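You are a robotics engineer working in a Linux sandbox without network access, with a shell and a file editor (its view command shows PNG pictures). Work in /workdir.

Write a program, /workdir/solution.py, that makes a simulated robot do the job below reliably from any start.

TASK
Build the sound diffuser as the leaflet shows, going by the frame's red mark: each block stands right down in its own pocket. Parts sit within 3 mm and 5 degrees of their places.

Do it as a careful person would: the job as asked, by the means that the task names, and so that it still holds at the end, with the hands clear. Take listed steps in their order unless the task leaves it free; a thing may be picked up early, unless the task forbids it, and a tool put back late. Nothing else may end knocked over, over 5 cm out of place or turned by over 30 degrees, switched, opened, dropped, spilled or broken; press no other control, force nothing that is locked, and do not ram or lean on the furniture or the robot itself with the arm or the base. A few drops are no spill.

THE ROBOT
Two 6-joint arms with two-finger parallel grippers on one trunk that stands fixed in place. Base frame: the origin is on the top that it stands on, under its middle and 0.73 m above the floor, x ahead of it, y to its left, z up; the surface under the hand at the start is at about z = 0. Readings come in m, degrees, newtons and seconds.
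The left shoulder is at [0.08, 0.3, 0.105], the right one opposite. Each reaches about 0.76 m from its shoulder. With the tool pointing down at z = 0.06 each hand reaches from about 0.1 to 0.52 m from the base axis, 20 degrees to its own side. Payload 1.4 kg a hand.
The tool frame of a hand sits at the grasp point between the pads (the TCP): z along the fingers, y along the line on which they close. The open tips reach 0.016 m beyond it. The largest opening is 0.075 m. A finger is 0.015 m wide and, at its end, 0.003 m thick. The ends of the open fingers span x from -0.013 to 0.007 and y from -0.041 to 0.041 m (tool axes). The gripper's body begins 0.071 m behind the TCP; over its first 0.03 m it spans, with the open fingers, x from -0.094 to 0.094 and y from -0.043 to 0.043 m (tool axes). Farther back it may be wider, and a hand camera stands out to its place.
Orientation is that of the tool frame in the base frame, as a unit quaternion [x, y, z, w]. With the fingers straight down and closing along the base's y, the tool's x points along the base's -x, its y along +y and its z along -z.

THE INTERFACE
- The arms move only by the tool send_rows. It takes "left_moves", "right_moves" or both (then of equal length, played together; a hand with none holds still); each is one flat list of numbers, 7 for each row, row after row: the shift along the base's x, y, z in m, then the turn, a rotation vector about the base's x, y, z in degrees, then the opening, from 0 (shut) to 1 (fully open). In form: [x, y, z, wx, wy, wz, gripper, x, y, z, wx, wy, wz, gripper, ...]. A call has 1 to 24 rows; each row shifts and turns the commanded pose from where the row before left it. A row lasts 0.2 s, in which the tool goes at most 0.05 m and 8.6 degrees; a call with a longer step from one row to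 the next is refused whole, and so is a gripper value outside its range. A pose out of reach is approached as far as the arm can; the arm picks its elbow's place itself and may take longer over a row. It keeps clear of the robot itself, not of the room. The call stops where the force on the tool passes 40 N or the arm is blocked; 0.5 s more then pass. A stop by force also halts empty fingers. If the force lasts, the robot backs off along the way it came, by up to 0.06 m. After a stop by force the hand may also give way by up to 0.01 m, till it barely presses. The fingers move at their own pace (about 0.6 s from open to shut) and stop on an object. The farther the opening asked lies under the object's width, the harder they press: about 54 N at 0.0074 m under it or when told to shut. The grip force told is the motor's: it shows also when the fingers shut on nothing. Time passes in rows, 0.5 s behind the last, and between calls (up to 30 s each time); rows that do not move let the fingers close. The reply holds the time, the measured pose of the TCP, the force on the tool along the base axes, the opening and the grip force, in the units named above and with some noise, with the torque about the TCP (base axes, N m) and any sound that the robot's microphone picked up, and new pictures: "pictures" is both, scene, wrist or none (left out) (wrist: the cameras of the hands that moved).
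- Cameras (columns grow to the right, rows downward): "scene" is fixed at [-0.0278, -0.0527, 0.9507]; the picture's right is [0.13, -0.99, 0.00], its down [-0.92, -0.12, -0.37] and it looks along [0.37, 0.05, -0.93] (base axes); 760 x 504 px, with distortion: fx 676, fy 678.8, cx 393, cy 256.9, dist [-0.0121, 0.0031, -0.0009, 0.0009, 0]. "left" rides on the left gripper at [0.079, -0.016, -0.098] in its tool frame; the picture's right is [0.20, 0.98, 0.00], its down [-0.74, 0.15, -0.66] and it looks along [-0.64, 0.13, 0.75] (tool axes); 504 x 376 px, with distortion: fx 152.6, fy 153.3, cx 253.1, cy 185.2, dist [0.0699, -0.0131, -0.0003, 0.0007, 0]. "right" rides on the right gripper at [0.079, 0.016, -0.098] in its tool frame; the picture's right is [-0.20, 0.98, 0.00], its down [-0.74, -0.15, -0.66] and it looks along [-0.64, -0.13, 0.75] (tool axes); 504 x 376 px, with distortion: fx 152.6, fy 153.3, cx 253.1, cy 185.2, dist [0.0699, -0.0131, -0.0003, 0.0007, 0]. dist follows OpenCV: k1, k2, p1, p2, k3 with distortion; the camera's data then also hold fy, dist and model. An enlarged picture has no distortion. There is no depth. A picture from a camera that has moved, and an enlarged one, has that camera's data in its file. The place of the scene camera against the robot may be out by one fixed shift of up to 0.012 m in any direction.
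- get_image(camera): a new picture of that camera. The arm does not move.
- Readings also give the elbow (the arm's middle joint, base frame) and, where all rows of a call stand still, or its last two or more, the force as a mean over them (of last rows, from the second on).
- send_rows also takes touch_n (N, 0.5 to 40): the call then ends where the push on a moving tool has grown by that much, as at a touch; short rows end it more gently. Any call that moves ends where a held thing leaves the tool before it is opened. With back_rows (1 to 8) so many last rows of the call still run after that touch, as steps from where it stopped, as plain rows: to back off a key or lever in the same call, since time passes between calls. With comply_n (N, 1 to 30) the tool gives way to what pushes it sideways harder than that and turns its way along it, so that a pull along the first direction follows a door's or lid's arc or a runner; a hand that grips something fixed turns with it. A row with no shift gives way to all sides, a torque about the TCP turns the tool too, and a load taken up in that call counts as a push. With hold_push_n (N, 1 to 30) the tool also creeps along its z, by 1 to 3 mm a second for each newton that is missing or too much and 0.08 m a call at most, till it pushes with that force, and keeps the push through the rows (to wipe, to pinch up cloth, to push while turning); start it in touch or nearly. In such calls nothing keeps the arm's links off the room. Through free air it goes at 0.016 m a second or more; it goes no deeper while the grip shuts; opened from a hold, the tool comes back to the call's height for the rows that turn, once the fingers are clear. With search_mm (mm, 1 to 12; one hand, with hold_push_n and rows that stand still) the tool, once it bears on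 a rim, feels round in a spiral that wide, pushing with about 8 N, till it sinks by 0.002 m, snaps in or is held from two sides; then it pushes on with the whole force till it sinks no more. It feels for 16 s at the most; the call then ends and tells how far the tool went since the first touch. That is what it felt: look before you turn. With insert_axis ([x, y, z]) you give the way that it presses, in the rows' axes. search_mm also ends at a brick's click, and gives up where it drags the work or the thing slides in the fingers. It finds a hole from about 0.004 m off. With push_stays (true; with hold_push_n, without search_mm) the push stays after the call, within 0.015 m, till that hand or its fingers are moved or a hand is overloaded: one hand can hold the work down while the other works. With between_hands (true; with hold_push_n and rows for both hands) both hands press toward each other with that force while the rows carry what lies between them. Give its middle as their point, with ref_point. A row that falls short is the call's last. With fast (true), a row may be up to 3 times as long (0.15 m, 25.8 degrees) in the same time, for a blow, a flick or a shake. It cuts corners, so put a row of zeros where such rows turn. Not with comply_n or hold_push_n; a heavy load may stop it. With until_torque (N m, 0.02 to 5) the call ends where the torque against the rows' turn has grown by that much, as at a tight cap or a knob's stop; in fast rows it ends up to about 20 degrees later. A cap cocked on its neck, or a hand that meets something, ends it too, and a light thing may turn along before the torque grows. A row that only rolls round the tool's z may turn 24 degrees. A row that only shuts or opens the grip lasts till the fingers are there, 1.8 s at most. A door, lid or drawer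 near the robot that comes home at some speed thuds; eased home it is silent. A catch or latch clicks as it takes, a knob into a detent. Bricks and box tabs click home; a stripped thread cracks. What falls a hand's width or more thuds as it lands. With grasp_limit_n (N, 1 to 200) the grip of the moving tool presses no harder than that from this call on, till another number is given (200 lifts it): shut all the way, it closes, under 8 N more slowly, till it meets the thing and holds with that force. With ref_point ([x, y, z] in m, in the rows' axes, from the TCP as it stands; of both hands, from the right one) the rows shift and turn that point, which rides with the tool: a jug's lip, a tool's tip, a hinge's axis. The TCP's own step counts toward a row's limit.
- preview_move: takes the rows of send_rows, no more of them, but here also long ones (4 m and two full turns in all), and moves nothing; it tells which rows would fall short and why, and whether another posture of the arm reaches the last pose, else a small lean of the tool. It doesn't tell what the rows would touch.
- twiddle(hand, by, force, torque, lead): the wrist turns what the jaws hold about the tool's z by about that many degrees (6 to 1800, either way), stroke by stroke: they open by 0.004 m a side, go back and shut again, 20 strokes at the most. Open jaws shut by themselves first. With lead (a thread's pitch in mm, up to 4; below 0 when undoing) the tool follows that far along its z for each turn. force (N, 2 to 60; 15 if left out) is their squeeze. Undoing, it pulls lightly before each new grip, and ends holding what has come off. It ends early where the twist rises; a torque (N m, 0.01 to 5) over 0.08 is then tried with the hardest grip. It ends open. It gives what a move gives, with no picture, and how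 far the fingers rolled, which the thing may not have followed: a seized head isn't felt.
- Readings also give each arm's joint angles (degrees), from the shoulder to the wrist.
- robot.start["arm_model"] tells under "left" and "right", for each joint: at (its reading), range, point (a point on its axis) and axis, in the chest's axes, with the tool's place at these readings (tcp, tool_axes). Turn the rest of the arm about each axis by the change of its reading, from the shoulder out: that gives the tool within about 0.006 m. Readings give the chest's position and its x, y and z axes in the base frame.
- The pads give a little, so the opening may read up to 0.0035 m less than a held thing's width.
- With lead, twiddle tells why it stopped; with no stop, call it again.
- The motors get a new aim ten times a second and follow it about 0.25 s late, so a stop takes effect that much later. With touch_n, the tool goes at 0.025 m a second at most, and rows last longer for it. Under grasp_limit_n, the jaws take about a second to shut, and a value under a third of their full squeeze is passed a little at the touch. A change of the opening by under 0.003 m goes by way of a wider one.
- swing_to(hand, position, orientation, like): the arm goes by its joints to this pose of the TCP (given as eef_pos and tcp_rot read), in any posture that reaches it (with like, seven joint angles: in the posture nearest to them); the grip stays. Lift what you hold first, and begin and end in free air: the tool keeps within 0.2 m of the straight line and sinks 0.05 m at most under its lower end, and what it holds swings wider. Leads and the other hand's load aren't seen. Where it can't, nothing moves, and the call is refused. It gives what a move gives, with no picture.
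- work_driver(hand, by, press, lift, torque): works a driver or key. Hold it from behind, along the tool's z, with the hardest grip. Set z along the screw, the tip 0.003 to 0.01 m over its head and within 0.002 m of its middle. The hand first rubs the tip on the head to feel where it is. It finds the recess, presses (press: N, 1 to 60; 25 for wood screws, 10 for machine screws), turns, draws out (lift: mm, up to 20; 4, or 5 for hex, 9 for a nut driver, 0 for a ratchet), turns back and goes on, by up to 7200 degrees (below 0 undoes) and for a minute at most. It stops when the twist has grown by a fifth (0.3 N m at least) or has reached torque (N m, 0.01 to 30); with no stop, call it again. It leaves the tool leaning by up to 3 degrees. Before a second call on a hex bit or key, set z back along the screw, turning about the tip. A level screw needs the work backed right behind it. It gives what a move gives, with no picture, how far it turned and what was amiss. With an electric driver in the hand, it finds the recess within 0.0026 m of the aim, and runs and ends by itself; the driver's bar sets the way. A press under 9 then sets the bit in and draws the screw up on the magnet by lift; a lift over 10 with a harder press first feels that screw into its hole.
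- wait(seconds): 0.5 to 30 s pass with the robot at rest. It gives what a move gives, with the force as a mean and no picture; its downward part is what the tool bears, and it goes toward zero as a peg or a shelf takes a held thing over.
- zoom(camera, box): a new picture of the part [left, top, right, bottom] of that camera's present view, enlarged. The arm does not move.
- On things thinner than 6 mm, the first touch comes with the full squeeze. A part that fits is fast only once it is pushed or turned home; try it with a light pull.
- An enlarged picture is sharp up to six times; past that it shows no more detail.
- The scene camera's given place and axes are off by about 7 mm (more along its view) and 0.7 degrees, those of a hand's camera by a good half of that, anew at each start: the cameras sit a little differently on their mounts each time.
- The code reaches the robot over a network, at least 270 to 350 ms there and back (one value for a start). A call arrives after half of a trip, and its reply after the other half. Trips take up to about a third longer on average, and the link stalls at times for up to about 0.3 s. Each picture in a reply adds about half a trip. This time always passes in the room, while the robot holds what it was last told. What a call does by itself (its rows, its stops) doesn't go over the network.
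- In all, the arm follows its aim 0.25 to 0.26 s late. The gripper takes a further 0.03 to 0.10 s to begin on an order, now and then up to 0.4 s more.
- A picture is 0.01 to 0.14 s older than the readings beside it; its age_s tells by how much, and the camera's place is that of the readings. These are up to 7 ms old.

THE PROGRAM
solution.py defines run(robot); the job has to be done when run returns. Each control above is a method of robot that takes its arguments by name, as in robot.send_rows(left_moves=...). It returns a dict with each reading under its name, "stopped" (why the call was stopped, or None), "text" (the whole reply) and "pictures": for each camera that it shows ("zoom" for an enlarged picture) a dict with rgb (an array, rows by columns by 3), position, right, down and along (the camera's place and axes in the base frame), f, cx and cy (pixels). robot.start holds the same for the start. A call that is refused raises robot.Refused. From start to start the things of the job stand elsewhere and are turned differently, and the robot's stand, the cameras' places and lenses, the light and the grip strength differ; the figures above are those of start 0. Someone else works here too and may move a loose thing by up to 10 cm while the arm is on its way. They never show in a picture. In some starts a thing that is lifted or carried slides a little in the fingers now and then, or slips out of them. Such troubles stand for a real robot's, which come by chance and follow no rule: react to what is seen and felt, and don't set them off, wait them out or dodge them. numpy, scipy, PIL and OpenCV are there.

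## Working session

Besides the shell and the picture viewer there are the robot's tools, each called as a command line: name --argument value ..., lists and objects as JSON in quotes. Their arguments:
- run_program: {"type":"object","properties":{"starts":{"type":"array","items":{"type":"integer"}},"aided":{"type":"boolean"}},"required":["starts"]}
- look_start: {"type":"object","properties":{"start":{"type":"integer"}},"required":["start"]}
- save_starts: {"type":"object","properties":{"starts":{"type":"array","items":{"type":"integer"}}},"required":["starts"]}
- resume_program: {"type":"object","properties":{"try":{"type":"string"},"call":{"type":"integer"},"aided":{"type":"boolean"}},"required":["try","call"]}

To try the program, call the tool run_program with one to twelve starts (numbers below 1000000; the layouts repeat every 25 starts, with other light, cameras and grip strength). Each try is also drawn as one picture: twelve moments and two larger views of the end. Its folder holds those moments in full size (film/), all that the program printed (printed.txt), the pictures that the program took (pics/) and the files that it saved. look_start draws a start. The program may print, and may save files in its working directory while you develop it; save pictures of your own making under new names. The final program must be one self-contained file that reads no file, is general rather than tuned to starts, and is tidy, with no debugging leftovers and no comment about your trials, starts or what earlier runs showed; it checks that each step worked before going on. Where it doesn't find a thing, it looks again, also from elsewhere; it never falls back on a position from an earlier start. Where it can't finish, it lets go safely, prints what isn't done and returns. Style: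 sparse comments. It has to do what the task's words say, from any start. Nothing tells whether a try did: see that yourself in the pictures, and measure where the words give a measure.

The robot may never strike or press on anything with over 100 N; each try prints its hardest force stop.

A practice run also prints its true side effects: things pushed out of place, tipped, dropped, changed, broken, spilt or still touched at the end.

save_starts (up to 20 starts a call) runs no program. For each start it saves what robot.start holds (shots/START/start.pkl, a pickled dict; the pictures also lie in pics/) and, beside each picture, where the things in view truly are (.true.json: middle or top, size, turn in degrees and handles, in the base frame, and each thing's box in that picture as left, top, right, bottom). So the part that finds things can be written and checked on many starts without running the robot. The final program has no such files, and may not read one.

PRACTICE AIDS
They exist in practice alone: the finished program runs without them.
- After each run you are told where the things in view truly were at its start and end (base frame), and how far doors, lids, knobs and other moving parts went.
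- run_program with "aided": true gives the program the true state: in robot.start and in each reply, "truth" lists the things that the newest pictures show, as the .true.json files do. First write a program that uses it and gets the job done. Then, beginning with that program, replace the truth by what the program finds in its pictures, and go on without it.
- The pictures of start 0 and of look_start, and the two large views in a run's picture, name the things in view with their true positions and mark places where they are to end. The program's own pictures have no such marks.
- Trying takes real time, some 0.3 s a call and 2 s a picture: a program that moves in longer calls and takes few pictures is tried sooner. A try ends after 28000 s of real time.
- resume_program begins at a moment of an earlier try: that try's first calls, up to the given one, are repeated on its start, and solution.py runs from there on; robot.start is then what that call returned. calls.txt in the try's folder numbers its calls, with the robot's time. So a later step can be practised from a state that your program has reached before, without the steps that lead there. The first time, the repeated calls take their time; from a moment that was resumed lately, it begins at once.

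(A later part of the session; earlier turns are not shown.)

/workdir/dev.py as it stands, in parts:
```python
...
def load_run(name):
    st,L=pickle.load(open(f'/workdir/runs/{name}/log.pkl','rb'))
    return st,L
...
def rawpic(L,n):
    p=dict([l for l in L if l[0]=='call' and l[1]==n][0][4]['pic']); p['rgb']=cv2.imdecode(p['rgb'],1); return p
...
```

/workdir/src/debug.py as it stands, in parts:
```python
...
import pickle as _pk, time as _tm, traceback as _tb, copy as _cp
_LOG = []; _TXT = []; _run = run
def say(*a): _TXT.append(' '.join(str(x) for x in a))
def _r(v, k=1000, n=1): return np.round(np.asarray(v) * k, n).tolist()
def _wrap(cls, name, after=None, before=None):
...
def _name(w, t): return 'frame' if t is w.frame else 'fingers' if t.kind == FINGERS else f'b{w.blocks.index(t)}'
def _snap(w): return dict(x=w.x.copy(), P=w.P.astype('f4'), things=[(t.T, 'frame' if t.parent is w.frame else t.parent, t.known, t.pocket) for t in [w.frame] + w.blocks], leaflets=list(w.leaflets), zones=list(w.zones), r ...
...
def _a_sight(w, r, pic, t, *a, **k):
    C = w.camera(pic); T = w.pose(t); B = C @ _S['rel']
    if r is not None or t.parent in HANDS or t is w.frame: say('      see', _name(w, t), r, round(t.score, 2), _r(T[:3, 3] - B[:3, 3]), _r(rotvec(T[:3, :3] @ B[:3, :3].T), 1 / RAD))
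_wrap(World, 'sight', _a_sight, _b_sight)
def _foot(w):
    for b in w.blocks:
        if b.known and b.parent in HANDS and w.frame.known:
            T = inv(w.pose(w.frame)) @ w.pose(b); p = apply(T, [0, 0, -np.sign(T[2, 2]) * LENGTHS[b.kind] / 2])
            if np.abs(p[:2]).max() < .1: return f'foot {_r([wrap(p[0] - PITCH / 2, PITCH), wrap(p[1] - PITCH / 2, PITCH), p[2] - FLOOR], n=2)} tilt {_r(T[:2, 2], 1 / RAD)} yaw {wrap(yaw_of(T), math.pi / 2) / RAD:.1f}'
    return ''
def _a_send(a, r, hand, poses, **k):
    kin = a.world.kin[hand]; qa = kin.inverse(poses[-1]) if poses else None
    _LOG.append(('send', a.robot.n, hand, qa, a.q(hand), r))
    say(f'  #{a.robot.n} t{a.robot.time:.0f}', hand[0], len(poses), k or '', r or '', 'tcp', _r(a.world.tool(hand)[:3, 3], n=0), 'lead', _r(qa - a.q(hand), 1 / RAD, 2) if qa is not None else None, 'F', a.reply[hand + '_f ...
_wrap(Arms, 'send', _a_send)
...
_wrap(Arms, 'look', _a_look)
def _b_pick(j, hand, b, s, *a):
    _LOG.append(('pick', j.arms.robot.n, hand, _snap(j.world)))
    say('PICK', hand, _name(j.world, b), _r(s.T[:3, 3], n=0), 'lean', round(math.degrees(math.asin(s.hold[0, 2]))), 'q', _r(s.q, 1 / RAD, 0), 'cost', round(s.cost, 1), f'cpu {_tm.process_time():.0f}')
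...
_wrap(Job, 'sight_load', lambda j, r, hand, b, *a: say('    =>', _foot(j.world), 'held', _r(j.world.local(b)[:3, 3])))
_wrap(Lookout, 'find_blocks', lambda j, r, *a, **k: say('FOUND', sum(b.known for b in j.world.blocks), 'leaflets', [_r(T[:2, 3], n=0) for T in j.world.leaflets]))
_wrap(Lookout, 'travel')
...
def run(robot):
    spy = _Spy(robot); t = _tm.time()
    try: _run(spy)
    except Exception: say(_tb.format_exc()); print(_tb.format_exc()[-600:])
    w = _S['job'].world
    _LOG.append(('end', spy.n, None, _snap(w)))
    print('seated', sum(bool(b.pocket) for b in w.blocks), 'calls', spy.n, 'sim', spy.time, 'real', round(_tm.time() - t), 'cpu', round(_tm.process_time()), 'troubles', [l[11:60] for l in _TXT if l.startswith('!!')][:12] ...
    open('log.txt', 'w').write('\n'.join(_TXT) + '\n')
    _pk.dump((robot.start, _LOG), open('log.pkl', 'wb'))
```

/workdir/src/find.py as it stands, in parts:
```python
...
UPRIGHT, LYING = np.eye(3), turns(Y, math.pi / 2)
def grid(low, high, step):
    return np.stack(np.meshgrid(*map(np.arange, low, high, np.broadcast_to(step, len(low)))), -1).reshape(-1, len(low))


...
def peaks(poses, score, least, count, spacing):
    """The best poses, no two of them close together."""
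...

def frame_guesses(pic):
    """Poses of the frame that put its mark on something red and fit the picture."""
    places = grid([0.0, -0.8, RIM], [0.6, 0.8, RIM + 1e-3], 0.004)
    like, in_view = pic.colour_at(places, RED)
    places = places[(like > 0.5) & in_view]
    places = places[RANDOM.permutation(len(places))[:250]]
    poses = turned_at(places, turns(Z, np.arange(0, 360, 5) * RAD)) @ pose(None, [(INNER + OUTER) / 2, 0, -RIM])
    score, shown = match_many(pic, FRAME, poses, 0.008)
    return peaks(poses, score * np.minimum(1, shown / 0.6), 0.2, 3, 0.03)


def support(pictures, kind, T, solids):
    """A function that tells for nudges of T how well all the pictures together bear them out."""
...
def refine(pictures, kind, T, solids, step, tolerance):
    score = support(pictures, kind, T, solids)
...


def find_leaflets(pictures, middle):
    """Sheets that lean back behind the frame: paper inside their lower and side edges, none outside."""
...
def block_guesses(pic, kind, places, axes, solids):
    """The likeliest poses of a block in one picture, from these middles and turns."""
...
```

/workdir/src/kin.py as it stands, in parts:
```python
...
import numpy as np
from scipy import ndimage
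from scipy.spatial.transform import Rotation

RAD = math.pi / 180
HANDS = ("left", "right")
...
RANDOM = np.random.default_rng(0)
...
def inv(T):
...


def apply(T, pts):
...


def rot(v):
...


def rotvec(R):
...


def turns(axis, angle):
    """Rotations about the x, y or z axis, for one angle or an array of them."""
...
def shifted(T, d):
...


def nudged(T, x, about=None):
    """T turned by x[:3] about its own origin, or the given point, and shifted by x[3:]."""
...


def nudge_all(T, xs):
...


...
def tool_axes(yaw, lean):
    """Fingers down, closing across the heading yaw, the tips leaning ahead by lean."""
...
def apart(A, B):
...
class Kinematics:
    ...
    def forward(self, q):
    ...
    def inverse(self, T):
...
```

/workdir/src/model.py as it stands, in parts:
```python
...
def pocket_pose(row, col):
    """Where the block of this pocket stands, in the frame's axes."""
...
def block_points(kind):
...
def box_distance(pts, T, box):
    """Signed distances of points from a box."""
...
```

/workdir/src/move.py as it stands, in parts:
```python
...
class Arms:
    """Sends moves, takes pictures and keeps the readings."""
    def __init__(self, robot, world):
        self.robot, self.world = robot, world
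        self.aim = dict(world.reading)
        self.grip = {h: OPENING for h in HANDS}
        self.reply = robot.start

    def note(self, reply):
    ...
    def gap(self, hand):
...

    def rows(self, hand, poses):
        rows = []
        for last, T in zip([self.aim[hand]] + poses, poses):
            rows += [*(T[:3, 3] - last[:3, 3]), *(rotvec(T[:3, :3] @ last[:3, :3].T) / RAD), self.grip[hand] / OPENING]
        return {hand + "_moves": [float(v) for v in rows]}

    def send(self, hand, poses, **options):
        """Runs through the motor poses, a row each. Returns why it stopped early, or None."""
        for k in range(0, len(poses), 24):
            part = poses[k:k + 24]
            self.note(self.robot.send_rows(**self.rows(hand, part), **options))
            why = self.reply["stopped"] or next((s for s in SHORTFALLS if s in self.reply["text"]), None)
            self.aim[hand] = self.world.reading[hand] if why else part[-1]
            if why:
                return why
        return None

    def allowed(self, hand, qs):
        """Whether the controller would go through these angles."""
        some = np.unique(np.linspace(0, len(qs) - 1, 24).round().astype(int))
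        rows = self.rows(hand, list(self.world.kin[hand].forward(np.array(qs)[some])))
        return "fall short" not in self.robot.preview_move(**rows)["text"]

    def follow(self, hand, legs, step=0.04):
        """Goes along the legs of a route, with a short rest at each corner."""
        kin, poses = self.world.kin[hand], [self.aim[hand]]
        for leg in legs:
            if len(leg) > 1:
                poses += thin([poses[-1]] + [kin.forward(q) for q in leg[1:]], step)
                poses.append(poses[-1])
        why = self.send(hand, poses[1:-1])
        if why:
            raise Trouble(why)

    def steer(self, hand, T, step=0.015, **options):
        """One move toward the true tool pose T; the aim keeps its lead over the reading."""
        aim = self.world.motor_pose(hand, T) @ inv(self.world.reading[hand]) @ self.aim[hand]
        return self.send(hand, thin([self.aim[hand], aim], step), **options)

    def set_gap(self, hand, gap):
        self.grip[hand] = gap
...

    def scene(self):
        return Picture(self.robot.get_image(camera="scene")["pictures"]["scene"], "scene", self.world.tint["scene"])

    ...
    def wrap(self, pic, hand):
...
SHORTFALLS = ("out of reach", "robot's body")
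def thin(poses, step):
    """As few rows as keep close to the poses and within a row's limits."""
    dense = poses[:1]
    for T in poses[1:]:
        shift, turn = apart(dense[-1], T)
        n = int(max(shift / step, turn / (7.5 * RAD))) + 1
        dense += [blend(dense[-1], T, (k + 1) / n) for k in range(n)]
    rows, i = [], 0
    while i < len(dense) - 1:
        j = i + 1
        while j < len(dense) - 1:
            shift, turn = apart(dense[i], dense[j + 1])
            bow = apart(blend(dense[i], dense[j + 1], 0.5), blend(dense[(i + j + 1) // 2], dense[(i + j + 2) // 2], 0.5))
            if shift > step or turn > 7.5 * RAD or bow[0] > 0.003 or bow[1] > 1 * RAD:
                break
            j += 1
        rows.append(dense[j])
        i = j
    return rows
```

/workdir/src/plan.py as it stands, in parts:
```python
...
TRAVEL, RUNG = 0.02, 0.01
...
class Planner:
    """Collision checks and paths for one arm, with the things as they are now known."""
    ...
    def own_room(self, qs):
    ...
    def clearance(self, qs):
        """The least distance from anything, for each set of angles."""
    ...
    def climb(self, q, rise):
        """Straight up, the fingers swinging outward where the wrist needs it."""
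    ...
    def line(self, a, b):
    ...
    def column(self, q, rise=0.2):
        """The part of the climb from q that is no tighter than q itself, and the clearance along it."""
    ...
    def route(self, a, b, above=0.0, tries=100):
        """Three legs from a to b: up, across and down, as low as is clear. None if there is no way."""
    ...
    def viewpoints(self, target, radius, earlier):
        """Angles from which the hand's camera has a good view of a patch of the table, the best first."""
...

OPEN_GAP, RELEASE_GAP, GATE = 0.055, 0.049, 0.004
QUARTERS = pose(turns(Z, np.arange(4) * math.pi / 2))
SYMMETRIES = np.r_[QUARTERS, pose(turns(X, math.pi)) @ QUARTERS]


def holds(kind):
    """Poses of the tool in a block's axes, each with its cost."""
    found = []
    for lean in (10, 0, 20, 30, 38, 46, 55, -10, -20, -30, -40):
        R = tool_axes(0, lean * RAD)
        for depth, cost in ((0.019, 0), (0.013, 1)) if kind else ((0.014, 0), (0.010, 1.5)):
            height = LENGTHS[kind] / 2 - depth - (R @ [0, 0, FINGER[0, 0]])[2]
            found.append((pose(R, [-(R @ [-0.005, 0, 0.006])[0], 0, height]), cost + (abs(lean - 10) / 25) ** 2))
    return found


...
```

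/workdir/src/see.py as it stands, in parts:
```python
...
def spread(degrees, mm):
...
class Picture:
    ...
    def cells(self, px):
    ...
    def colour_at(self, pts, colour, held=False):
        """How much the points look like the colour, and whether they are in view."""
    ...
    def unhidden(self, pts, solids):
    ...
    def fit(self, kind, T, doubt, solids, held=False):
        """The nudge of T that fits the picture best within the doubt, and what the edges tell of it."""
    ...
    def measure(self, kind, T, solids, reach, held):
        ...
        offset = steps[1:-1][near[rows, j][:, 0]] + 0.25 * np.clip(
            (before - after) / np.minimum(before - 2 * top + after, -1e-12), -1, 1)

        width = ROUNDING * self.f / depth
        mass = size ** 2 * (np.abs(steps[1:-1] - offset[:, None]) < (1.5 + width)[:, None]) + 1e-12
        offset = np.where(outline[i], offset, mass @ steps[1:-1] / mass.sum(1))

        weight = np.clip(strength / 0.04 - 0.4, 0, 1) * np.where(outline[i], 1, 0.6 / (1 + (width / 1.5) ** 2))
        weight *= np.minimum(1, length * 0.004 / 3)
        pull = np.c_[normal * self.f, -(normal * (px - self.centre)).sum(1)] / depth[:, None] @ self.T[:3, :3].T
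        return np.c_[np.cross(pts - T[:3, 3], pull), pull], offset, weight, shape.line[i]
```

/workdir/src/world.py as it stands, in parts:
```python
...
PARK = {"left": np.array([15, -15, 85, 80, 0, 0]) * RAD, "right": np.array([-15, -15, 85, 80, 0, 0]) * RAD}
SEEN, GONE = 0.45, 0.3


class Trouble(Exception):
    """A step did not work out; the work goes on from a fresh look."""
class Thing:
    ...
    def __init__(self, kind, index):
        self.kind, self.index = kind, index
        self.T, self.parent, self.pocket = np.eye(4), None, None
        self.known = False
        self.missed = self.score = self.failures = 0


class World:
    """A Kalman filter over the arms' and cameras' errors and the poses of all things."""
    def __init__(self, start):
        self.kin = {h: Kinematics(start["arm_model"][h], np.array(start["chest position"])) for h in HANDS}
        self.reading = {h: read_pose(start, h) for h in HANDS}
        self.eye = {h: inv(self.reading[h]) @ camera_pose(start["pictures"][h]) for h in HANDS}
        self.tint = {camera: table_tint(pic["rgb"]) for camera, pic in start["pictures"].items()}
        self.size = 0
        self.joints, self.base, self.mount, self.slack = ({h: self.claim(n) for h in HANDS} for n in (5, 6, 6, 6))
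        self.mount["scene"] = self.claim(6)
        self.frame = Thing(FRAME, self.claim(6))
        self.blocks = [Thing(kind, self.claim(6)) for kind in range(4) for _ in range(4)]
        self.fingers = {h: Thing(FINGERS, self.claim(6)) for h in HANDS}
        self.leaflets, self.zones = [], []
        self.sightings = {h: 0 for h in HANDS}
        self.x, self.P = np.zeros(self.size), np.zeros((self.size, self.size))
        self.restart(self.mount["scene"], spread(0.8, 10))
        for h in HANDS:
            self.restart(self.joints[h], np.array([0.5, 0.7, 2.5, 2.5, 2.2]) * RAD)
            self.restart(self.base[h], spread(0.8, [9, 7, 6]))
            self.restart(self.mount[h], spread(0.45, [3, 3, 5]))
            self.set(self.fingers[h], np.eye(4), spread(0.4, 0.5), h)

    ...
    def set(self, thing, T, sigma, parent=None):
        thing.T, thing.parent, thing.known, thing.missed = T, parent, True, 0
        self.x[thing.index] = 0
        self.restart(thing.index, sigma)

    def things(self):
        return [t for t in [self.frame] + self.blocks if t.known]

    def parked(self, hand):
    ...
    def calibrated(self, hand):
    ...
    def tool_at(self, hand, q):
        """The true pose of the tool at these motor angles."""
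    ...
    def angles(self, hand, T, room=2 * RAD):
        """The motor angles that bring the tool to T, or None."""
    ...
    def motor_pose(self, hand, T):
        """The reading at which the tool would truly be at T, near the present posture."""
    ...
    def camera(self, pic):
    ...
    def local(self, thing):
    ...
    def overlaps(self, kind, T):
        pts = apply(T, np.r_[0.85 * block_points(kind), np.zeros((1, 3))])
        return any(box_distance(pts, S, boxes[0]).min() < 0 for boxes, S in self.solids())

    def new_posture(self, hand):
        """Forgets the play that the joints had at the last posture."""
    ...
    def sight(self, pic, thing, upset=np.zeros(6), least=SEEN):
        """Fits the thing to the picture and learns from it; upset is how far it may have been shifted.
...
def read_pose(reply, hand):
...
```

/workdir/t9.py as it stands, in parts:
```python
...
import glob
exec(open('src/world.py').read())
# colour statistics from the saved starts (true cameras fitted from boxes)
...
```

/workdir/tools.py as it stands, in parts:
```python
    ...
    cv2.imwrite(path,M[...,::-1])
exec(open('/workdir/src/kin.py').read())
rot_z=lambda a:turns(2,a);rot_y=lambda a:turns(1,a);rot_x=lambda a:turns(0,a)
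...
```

View /workdir/tmp/a.png

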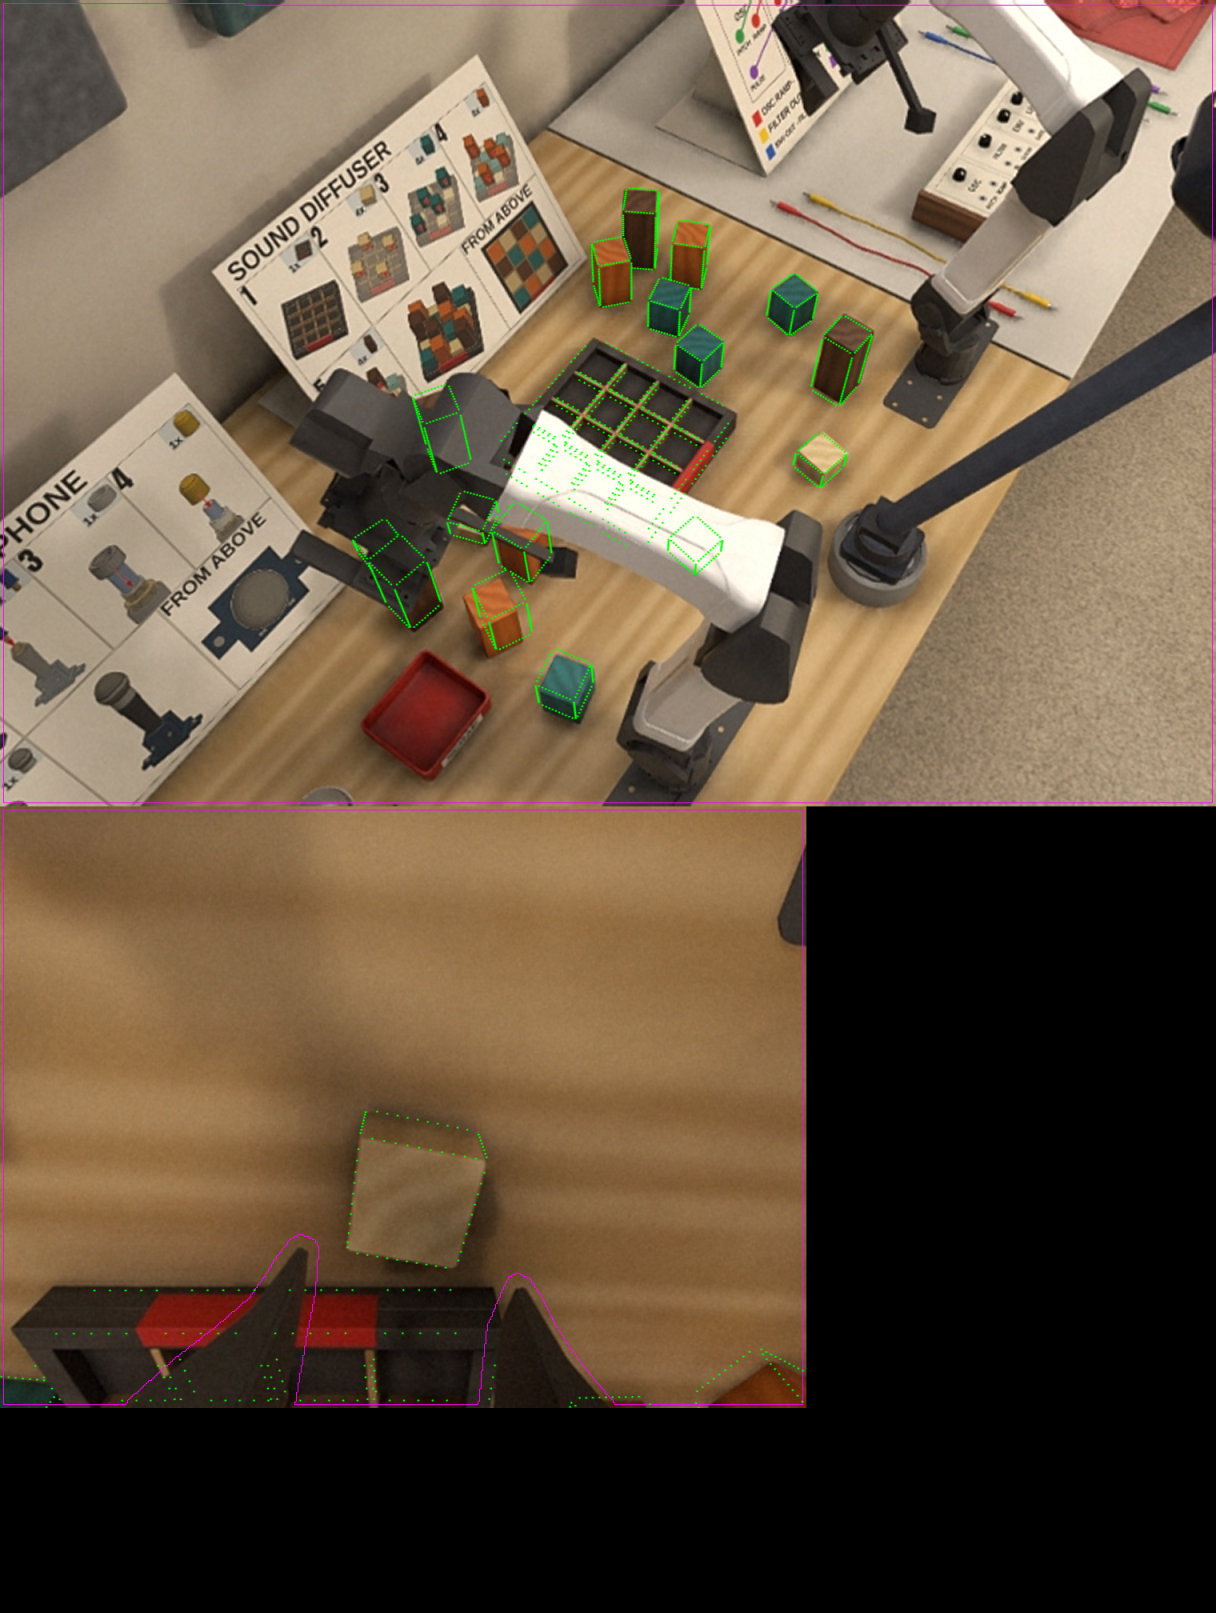

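```bash
cd /workdir && python3 - <<'E'
p=open('src/see.py').read()
p=p.replace('''        weight *= np.minimum(1, length * 0.004 / 3)
''','''        weight *= np.minimum(1, length * 0.004 / 3) * np.where(self.usable[self.cells(px)] | (kind == FINGERS), 1, 0.25)
''')
open('src/see.py','w').write(p)

p=open('src/move.py').read()
p=p.replace('''        self.aim = dict(world.reading)
''','')
a=p.index('    def rows(self'); b=p.index('    def scene(self')
p=p[:a]+'''    def rows(self, hand, poses):
        rows = []
        for last, T in zip(poses, poses[1:]):
            rows += [*(T[:3, 3] - last[:3, 3]), *(rotvec(T[:3, :3] @ last[:3, :3].T) / RAD), self.grip[hand] / OPENING]
        return {hand + "_moves": [float(v) for v in rows]}

    def send(self, hand, poses, **options):
        """Makes the steps between the motor poses, a row each. Returns why it stopped early, or None."""
        for k in range(0, len(poses) - 1, 24):
            self.note(self.robot.send_rows(**self.rows(hand, poses[k:k + 25]), **options))
            why = self.reply["stopped"] or next((s for s in SHORTFALLS if s in self.reply["text"]), None)
            if why:
                return why
        return None

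    def allowed(self, hand, qs):
        """Whether the controller would go through these angles."""
        some = np.unique(np.linspace(0, len(qs) - 1, 25).round().astype(int))
        rows = self.rows(hand, list(self.world.kin[hand].forward(np.array(qs)[some])))
        return "fall short" not in self.robot.preview_move(**rows)["text"]

    def follow(self, hand, legs, step=0.04):
        """Goes along the legs of a route, with a short rest at the end of each."""
        poses = [self.world.reading[hand]]
        for leg in legs:
            if len(leg) > 1:
                poses += thin([poses[-1], *self.world.kin[hand].forward(np.array(leg[1:]))], step)[1:]
                poses.append(poses[-1])
        why = self.send(hand, poses)
        if why:
            raise Trouble(why)

    def steer(self, hand, T, step=0.015, **options):
        """One straight move toward the true tool pose T."""
        return self.send(hand, thin([self.world.reading[hand], self.world.motor_pose(hand, T)], step), **options)

    def rest(self, hand, **options):
        return self.send(hand, [self.world.reading[hand]] * 3, **options)

    def set_gap(self, hand, gap):
        self.grip[hand] = gap
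        self.rest(hand)

'''+p[b:]
p=p.replace("    rows, i = [], 0\n    while i < len(dense) - 1:","    rows, i = dense[:1], 0\n    while i < len(dense) - 1:")
open('src/move.py','w').write(p)

p=open('src/find.py').read()
p=p.replace("return peaks(poses, score * np.minimum(1, shown / 0.6), 0.2, 3, 0.03)","return peaks(poses, score * np.minimum(1, shown / 0.6), least, 4, 0.03)").replace("def frame_guesses(pic):","def frame_guesses(pic, least=0.2):")
p+='''

def table_fits(pictures, kind, lying, y, solids):
    """Scores and poses of blocks that stand, or lie, on the table round y."""
    z = SIDE / 2 if lying else LENGTHS[kind] / 2
    axes = turns(Z, np.arange(0, 180 if lying else 90, 15) * RAD) @ (LYING if lying else UPRIGHT)
    places, guesses = grid([-0.05, y - 0.48, z], [0.7, y + 0.48, z + 1e-3], 0.005), []
    for pic in pictures:
        for T in block_guesses(pic, kind, places, axes, solids):
            if all(apart(T, S)[0] > 0.008 for S in guesses):
                guesses.append(T)
    return [refine(pictures, kind, T, solids, spread([0, 0, 6], [3, 3, 0]), 0.004) for T in guesses]


def loose_fits(pictures, kind, near, solids):
    """Scores and poses of blocks that have come to rest in any way, where the pictures agree on their colour."""
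    places = grid([near[0] - 0.22, near[1] - 0.22, 0.015], [near[0] + 0.22, near[1] + 0.22, 0.16], 0.007)
    places = places[sum(np.prod(pic.colour_at(places, kind), 0) for pic in pictures) > 0.8]
    for boxes, T in solids:
        places = places[box_distance(places, T, boxes[0]) > 0.008]
    votes = np.zeros(len(places))
    for pic in pictures:
        like, in_view = pic.colour_at(places, kind)
        votes += (in_view & pic.unhidden(places, solids)) * np.minimum(like - 0.45, 0.25)
    places, votes = places[votes > 0.25], votes[votes > 0.25]
    tree = KDTree(places)
    mass = np.array([votes[i].sum() for i in tree.query_ball_point(places, 0.02)])
    fits = []
    for T in peaks(pose(None, places), mass, 5, 4, 0.03):
        xs = np.c_[Rotation.random(3000, RANDOM).as_rotvec(), RANDOM.normal(size=(3000, 3)) * 0.006]
        score = support(pictures, kind, T, [])
        for S in nudge_all(T, xs[np.argsort(-score(xs, 0.008))[:6]]):
            S = refine(pictures, kind, S, solids, spread(8, 5), 0.007)[1]
            fits.append(refine(pictures, kind, S, solids, spread(3, 2), 0.003))
    return fits
'''
open('src/find.py','w').write(p)
p=open('src/kin.py').read()
p=p.replace('from scipy import ndimage\n','from scipy.spatial import KDTree\n')
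open('src/kin.py','w').write(p)

p=open('src/world.py').read()
p=p.replace("        self.missed = self.score = self.failures = 0\n","        self.score = self.failures = 0\n")
p=p.replace("thing.T, thing.parent, thing.known, thing.missed = T, parent, True, 0","thing.T, thing.parent, thing.known, thing.pocket = T, parent, True, None")
p=p.replace('''    def things(self):
        return [t for t in [self.frame] + self.blocks if t.known]
''','''    def forget(self, thing):
        """Its last place is kept as a hint for the search."""
        self.set(thing, self.pose(thing), spread(0, 0))
        thing.known = False

    def things(self):
        return [t for t in [self.frame] + self.blocks if t.known]

    def load(self, hand):
        return next((b for b in self.blocks if b.parent == hand), None)
''')
p=p.replace('''        pts = apply(T, np.r_[0.85 * block_points(kind), np.zeros((1, 3))])
        return any(box_distance(pts, S, boxes[0]).min() < 0 for boxes, S in self.solids())''','''        pts = apply(T, np.r_[0.8 * block_points(kind), np.zeros((1, 3))])
        return pts[:, 2].min() < 0 or any(box_distance(pts, S, boxes[0]).min() < 0 for boxes, S in self.solids())''')
open('src/world.py','w').write(p)

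p=open('src/plan.py').read()
a=p.index('def holds(kind)')
p=p[:a]+'''def holds(kind, leans=(10, 0, 20, 30, 38, -10, -20, -30)):
    """Poses of the tool at the top end of a block, in the block's axes, each with its cost."""
    found = []
    for lean in leans:
        R = tool_axes(0, lean * RAD)
        for depth, cost in ((0.019, 0), (0.013, 1)) if kind else ((0.014, 0), (0.010, 1.5)):
            height = LENGTHS[kind] / 2 - depth - (R @ [0, 0, FINGER[0, 0]])[2]
            found.append((pose(R, [-(R @ PAD)[0], 0, height]), cost + (abs(lean - 10) / 25) ** 2))
    return found


def steep_holds(kind):
    """Holds from a slant, which can stand a lying block up."""
    found = []
    for lean in (46, 52, 58, 64, 70, -40, -46, -52):
        R = tool_axes(0, lean * RAD)
        for side in (0, 0.006, 0.012):
            at = np.array([-math.copysign(side, lean), 0, LENGTHS[kind] / 2 - 0.011])
            found.append((pose(R, at - R @ PAD), 100 * side))
    return found


def side_holds(kind):
    """Holds across a lying block."""
    return [(pose(R, [-0.007, 0, along * LENGTHS[kind]] - R @ PAD), 3 * abs(along) + abs(lean - 100) / 20)
            for lean in (100, 90, 115, 130, 75) for R in [tool_axes(0, lean * RAD)] for along in (0, 0.25, -0.25)]


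class Stop:
    """One end of a move. The block is at seat in the anchor's axes, the tool at hold in the block's."""

    def __init__(self, anchor, seat, hold, cost, pocket=None):
        self.anchor, self.seat, self.hold, self.cost, self.pocket = anchor, seat, hold, cost, pocket
        self.q = self.open = None

    def pose(self, world):
        return world.pose(self.anchor) @ self.seat

    def tool(self, world, rise=0.0):
        return shifted(self.pose(world) @ self.hold, [0, 0, rise])

    def gate(self, world):
        """Where the tool is when the block's foot is just over the rim of its pocket, or the table."""
        return self.tool(world, GATE + (RIM - FLOOR if self.pocket else 0))


def reachable(planner, stops, least, rise):
    """The stops at which the hand has room and from which it can rise straight, the easiest first."""
    world, kept = planner.world, []
    for stop in stops:
        tool = stop.tool(world)
        stop.q = world.angles(planner.hand, tool, 4 * RAD) if tool[2, 2] < -0.3 else None
        if stop.q is not None and world.angles(planner.hand, shifted(tool, [0, 0, rise])) is not None:
            kept.append(stop)
    rooms = planner.clearance([stop.q for stop in kept]) if kept else []
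    for stop, room in zip(kept, rooms):
        stop.cost += max(0, 1 - room / (least + 0.008)) * 3 + max(0, 1 - planner.kin.room(stop.q) / (12 * RAD))
        stop.cost += 3 * sum(np.abs(stop.q - q).max() < 4 * RAD for q in world.mishaps[planner.hand])
    return sorted((stop for stop, room in zip(kept, rooms) if room >= least), key=lambda stop: stop.cost)


def picks(world, hand, block, grips, without=()):
    stops = [Stop(block, turn, hold, cost) for turn in SYMMETRIES for hold, cost in grips]
    return reachable(Planner(world, hand, OPEN_GAP, None, [block, *without]), stops, 0.003, 0.02)


def places(world, hand, goals, grips, without=()):
    """A goal is a pose in the frame's axes, a cost, and a pocket or else None for the table."""
    stops = [Stop(world.frame, seat, hold, cost, pocket)
             for goal, cost, pocket in goals for seat in goal @ QUARTERS for hold, _ in grips]
    return reachable(Planner(world, hand, RELEASE_GAP, None, without), stops, 0.001, 0.03)


def way_in(world, hand, block, stop, without=()):
    """Whether there is a clear column over the stop, for the open hand and for the block in it."""
    if stop.open is None:
        picking, without = stop.anchor is block, [block, *without]
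        q = stop.q if picking else world.angles(hand, stop.gate(world))
        room = Planner(world, hand, SIDE, (block.kind, inv(stop.hold)), without).column(q)[1]
        empty = Planner(world, hand, OPEN_GAP if picking else RELEASE_GAP, None, without).column(stop.q)[1]
        stop.open = room.max() > 0.012 and len(empty) > 3 and empty[3:].max() > 0.012 and (picking or room[0] > -0.002)
    return stop.open


def best_move(world, blocks, goals, grips, without=()):
    """The easiest hand, pick and place that bring one of the blocks to one of the goals, or None."""
    pairs = []
    for hand in filter(world.calibrated, HANDS):
        starts = [start for block in blocks for start in picks(world, hand, block, grips, without)]
        usable = [grip for grip in grips if any(start.hold is grip[0] for start in starts)]
        ends = places(world, hand, goals, usable, [*without, *(blocks if len(blocks) == 1 else [])])
        ways = {pocket: pocket is not None and sum(end.pocket == pocket for end in ends) for _, _, pocket in goals}
        pairs += [(start.cost + end.cost + start.anchor.failures + 0.01 * ways[end.pocket] + 0.3 * world.parked(hand)
                   + 0.2 * abs(start.q[5] - end.q[5]), hand, start, end)
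                  for start in starts for end in ends if end.hold is start.hold]
    routes = 0
    for _, hand, start, end in sorted(pairs, key=lambda pair: pair[0]):
        block = start.anchor
        if way_in(world, hand, block, start, without) and way_in(world, hand, block, end, without):
            carry = Planner(world, hand, SIDE, (block.kind, inv(start.hold)), [block, *without])
            if carry.route(start.q, world.angles(hand, end.gate(world)), tries=20):
                return hand, start, end
            routes += 1
            if routes > 12:
                break
    return None
'''
p=p.replace("OPEN_GAP, RELEASE_GAP, GATE = 0.055, 0.049, 0.004\n","OPEN_GAP, RELEASE_GAP, GATE = 0.055, 0.049, 0.004\nPAD = np.array([-0.005, 0, 0.006])\n")
open('src/plan.py','w').write(p)
p=open('src/world.py').read()
p=p.replace("        self.sightings = {h: 0 for h in HANDS}\n","        self.sightings, self.mishaps = {h: 0 for h in HANDS}, {h: [] for h in HANDS}\n")
open('src/world.py','w').write(p)
E
cat > src/job.py <<'E'


# ---------------------------------------------------------------- keeping track of things

HERE = np.eye(4)
UNSEEN_LEAFLETS = (pose(turns(Y, LEAFLET_LEAN), [0.39, 0, 0]), np.array([[0, -1, 0], [0.3, 1, 0.31]]))
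UNSEEN_THINGS = (HERE, np.array([[0.12, -1, -1], [1, 1, 0.17]]))
UNSEEN_BLOCKS = (HERE, np.array([[-1, -1, -1], [1, 1, 0.11]]))
# How far a thing may have shifted unnoticed: on the table, in the fingers, in its pocket.
NUDGED, SLID, UNSEATED = spread([0, 0, 4], [5, 5, 0]), spread([1, 5, 1], [3, 0.5, 3]), spread(3, [2, 2, 5])


def around(point, radius, height=0.1):
    return point * [1, 1, 0] + np.r_[radius * AXES[:2], -radius * AXES[:2], height * AXES[2:]]


class Lookout:
    """Moves the hands about and finds the frame, the leaflets and the blocks."""

    def __init__(self, robot):
        self.world = World(robot.start)
        self.arms = Arms(robot, self.world)
        self.eyes, self.spots, self.bare = [], None, None

    def planner(self, hand, *zones):
        w, block = self.world, self.world.load(hand)
        planner = Planner(w, hand, max(self.arms.grip[hand], self.arms.gap(hand)), block and (block.kind, w.local(block)))
        planner.boxes += zones
        return planner

    def travel(self, planner, q, above=0.0):
        """Goes to the angles q, or to that far above them."""
        hand = planner.hand
        legs = None if q is None else planner.route(self.arms.q(hand), q, above)
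        if legs is None:
            raise Trouble("no clear way")
        path = sum(legs, [])
        if planner.own_room(np.array(path)).min() < 0.02 and not self.arms.allowed(hand, path):
            raise Trouble("too near the robot")
        legs[2] = legs[2][:len(legs[2]) - round(above / RUNG)]
        self.arms.follow(hand, legs, 0.03 if self.world.load(hand) else 0.04)

    def rise(self, hand, height):
        self.arms.follow(hand, [self.planner(hand).column(self.arms.q(hand), height)[0]], 0.015)

    def park(self, hand):
        if not self.world.parked(hand):
            self.travel(self.planner(hand, UNSEEN_BLOCKS), PARK[hand])

    def use(self, hand):
        self.park(HANDS[hand == "left"])

    def view(self, hand, target, radius=0.17):
        """A picture of a patch of the table, from a place not used lately."""
        self.use(hand)
        planner = self.planner(hand, UNSEEN_BLOCKS)
        for q, _ in zip(planner.viewpoints(target * [1, 1, 0], radius, self.eyes[-8:]), range(6)):
            try:
                self.travel(planner, q)
            except Trouble:
                continue
            pic = self.arms.look(hand, around(target, radius + 0.03))
            self.eyes.append(pic.T[:3, 3])
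            return pic
        raise Trouble("no place to look from")

    def viewer(self, point):
        w = self.world
        hands = list(filter(w.load, HANDS)) or list(filter(w.calibrated, HANDS)) or HANDS
        return min(hands, key=lambda h: np.linalg.norm(w.foot(h) - point) + 0.08 * w.parked(h))

    def sight_frame(self, pic):
        w = self.world
        seen = w.sight(pic, w.frame, NUDGED, SEEN if w.calibrated(pic.camera) else 0.65)
        w.sightings[pic.camera] += bool(seen)
        return seen

    def find_frame(self, *hints):
        """Returns the picture in which it is found."""
        w = self.world
        hints = [*hints, *(T[:3, 3] for T in frame_guesses(self.arms.scene())[:2])]
        for hint in hints + [np.array([0.3, y, 0]) for y in (0, -0.3, 0.3, -0.15, 0.15, 0)]:
            pic = self.view(self.viewer(hint), hint)
            for T in frame_guesses(pic, 0.08):
                before = w.x.copy(), w.P.copy(), w.frame.T
                w.set(w.frame, T, spread([0.1, 0.1, 8], [30, 30, 0.3]))
                if w.sight(pic, w.frame, least=0.68):
                    w.sightings[pic.camera] += 1
                    return pic
                w.x, w.P, w.frame.T = before
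        raise Trouble("the frame is not found")

    def survey(self):
        w, arms = self.world, self.arms
        w.zones = [UNSEEN_LEAFLETS, UNSEEN_THINGS]
        first = [arms.wrap(arms.robot.start["pictures"][h], h) for h in HANDS]
        for hand, pic in zip(HANDS, first):
            w.sight(pic, w.fingers[hand], least=0.5)
            planner = self.planner(hand)
            up = planner.climb(arms.q(hand), 0.08)
            arms.follow(hand, [up, planner.line(up[-1], PARK[hand])])
        pictures = [self.find_frame()]
        middle = w.pose(w.frame)[:3, 3]
        hands = [h for h in HANDS if abs(w.foot(h)[1] - middle[1]) < 0.55]
        patches = [np.array([x, middle[1] + y, 0]) for x, y in
                   ((0.18, 0.22), (0.42, 0.22), (0.45, 0), (0.42, -0.22), (0.18, -0.22), (0.12, 0))]
        for hand in sorted(hands, key=w.parked):
            for _ in range(5):
                if not w.calibrated(hand):
                    pictures.append(self.view(hand, middle))
                    self.sight_frame(pictures[-1])
            for patch in patches:
                if hand == min(hands, key=lambda h: np.linalg.norm(w.foot(h) - patch)):
                    pictures.append(self.view(hand, patch))
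                    self.sight_frame(pictures[-1])
        self.realign(pictures + first)
        sheets = find_leaflets(pictures + [pic for pic in first if w.calibrated(pic.camera)], middle)
        w.leaflets = [T for score, T in sheets if score > 0.2]
        w.zones = [(HERE, np.array([[0.12, middle[1] + 0.43, -1], [1, 2, 0.19]])),
                   (HERE, np.array([[0.12, -2, -1], [1, middle[1] - 0.45, 0.19]]))]
        self.spots = grid([0.03, middle[1] - 0.38, 0], [0.6, middle[1] + 0.39, 1e-3], 0.02)
        self.search(pictures)
        self.realign(pictures)
        solids, self.bare = w.solids(), 0
        for pic in pictures:
            like, in_view = pic.colour_at(self.spots, TABLE)
            self.bare += (like - 0.25) * (in_view & pic.unhidden(self.spots, solids))

    def realign(self, pictures):
        for hand in HANDS:
            self.world.new_posture(hand)
        for pic in pictures:
            pic.T = self.world.camera(pic)

    def find_blocks(self, pictures, near=None):
        """Fits the missing blocks: standing ones first, then, near a point, fallen ones."""
        w, found = self.world, []
        y = w.pose(w.frame)[1, 3]
        self.realign(pictures)
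        for kind in (TEAL, ORANGE, BROWN, CREAM):
            missing = [b for b in w.blocks if b.kind == kind and not b.known]
            if not missing:
                continue
            solids = w.solids()
            fits = [(*fit, spread([0.1, 0.1, 3], [5, 5, 0.3])) for fit in table_fits(pictures, kind, False, y, solids)]
            if near is not None and sum(fit[0] > 0.75 and not w.overlaps(kind, fit[1]) for fit in fits) < len(missing):
                fits += [(*fit, spread([0.1, 0.1, 3], [5, 5, 0.3])) for fit in table_fits(pictures, kind, True, y, solids)]
                fits += [(score - 0.06, T, spread(3, 4)) for score, T in loose_fits(pictures, kind, near, solids)]
            for score, T, sigma in sorted(fits, key=lambda fit: -fit[0]):
                if missing and score > 0.52 and not w.overlaps(kind, T):
                    found.append(missing.pop())
                    w.set(found[-1], T, sigma)
        for pic in pictures if found else []:
            w.new_posture(pic.camera)
            for block in found:
                w.sight(pic, block, NUDGED, 0.6)
        self.realign(pictures)

    def search(self, pictures, near=None, views=8):
        """Looks at what has been seen least, or near a point, till all blocks are found."""
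        w, spots = self.world, self.spots + [0, 0, 0.02]
        close = np.linalg.norm(spots[:, None] - spots, axis=2) < 0.09
        for k in range(views + 1):
            if len(pictures) > 1:
                self.find_blocks(pictures, near)
            if k == views or all(b.known for b in w.blocks):
                return
            solids = w.solids()
            chance = np.all([box_distance(spots, T, boxes[0]) > 0 for boxes, T in solids], 0) + 0.05
            for pic in pictures:
                chance = chance * (1 - 0.6 * pic.colour_at(spots, TABLE)[1] * pic.unhidden(spots, solids))
            if near is not None:
                chance = (chance + 0.02) * (0.03 + np.exp(-(np.linalg.norm(spots - near * [1, 1, 0], axis=1) / 0.1) ** 2))
            spot = spots[(close @ chance).argmax()]
            pictures.append(self.view(self.viewer(spot), spot, 0.13))
            self.check(pictures[-1])

    def check(self, pic, *first):
        """Sights what the picture should show, and forgets the loose blocks that are not there."""
        w = self.world
        seen = {thing: w.sight(pic, thing, NUDGED) for thing in first}
        seen[w.frame] = self.sight_frame(pic)
        for block in w.blocks:
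            if block.known and block not in seen and block.parent not in HANDS:
                seen[block] = w.sight(pic, block, UNSEATED if block.pocket else NUDGED)
        return seen


# ---------------------------------------------------------------- the job

SQUEEZE = 0.03
FEET = CORNERS[::2]


class Job(Lookout):

    def pockets(self, kind):
        taken = [b.pocket for b in self.world.blocks]
        return [(pocket_pose(r, c), 0, (r, c)) for r in range(4) for c in range(4)
                if PATTERN[r][c] == kind and (r, c) not in taken]

    def clearings(self, block, lying=False, avoid=None):
        """Goals on bare table with room round them, where an arm works at ease."""
        w, spots = self.world, self.spots
        F = w.pose(w.frame)
        room = np.min([box_distance(spots + [0, 0, 0.02], w.pose(t), FINE[t.kind].bounds)
                       for t in w.things() if t is not block], 0)
        room = np.min([room, KDTree(spots[self.bare < -0.1]).query(spots)[0] + 0.01,
                       *(box_distance(spots + [0, 0, 0.02], T, LEAFLET) - 0.04 for T in w.leaflets)], 0)
        reach = np.min([np.abs(np.linalg.norm(spots - w.foot(h), axis=1) - 0.3) for h in HANDS if w.calibrated(h)], 0)
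        merit = 1 + 20 * np.minimum(room, 0.08) - 3 * reach - 2 * np.linalg.norm(spots - F[:3, 3], axis=1)
        merit *= room > (LENGTHS[block.kind] / 2 + 0.025 if lying else 0.042)
        if avoid is not None:
            merit *= np.linalg.norm(spots - avoid * [1, 1, 0], axis=1) > 0.14
        goals = []
        for k, T in enumerate(peaks(pose(None, spots), merit, 0, 8, 0.05)):
            if lying:
                foot = min((w.foot(h) for h in HANDS if w.calibrated(h)), key=lambda p: np.linalg.norm(p - T[:3, 3]))
                heading = math.atan2(T[1, 3] - foot[1], T[0, 3] - foot[0])
                turned = [pose(turns(Z, heading + a) @ LYING, [0, 0, SIDE / 2]) for a in (0, math.pi)]
            else:
                turned = [pose(turns(Z, a * RAD), [0, 0, LENGTHS[block.kind] / 2]) for a in (0, 30, 60)]
            goals += [(inv(F) @ T @ S, 0.3 * k, None) for S in turned]
        return goals

    def choose(self):
        """The next move, in the leaflet's order."""
        w = self.world
        for kind in range(4):
            blocks = [b for b in w.blocks if b.kind == kind and b.known and not b.pocket and b.failures < 8]
            move = blocks and (best_move(w, blocks, self.pockets(kind), holds(kind)) or self.detour(blocks))
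            if move:
                return move
        return None

    def detour(self, blocks):
        """A move onto the table that makes way for a move into a pocket."""
        w = self.world
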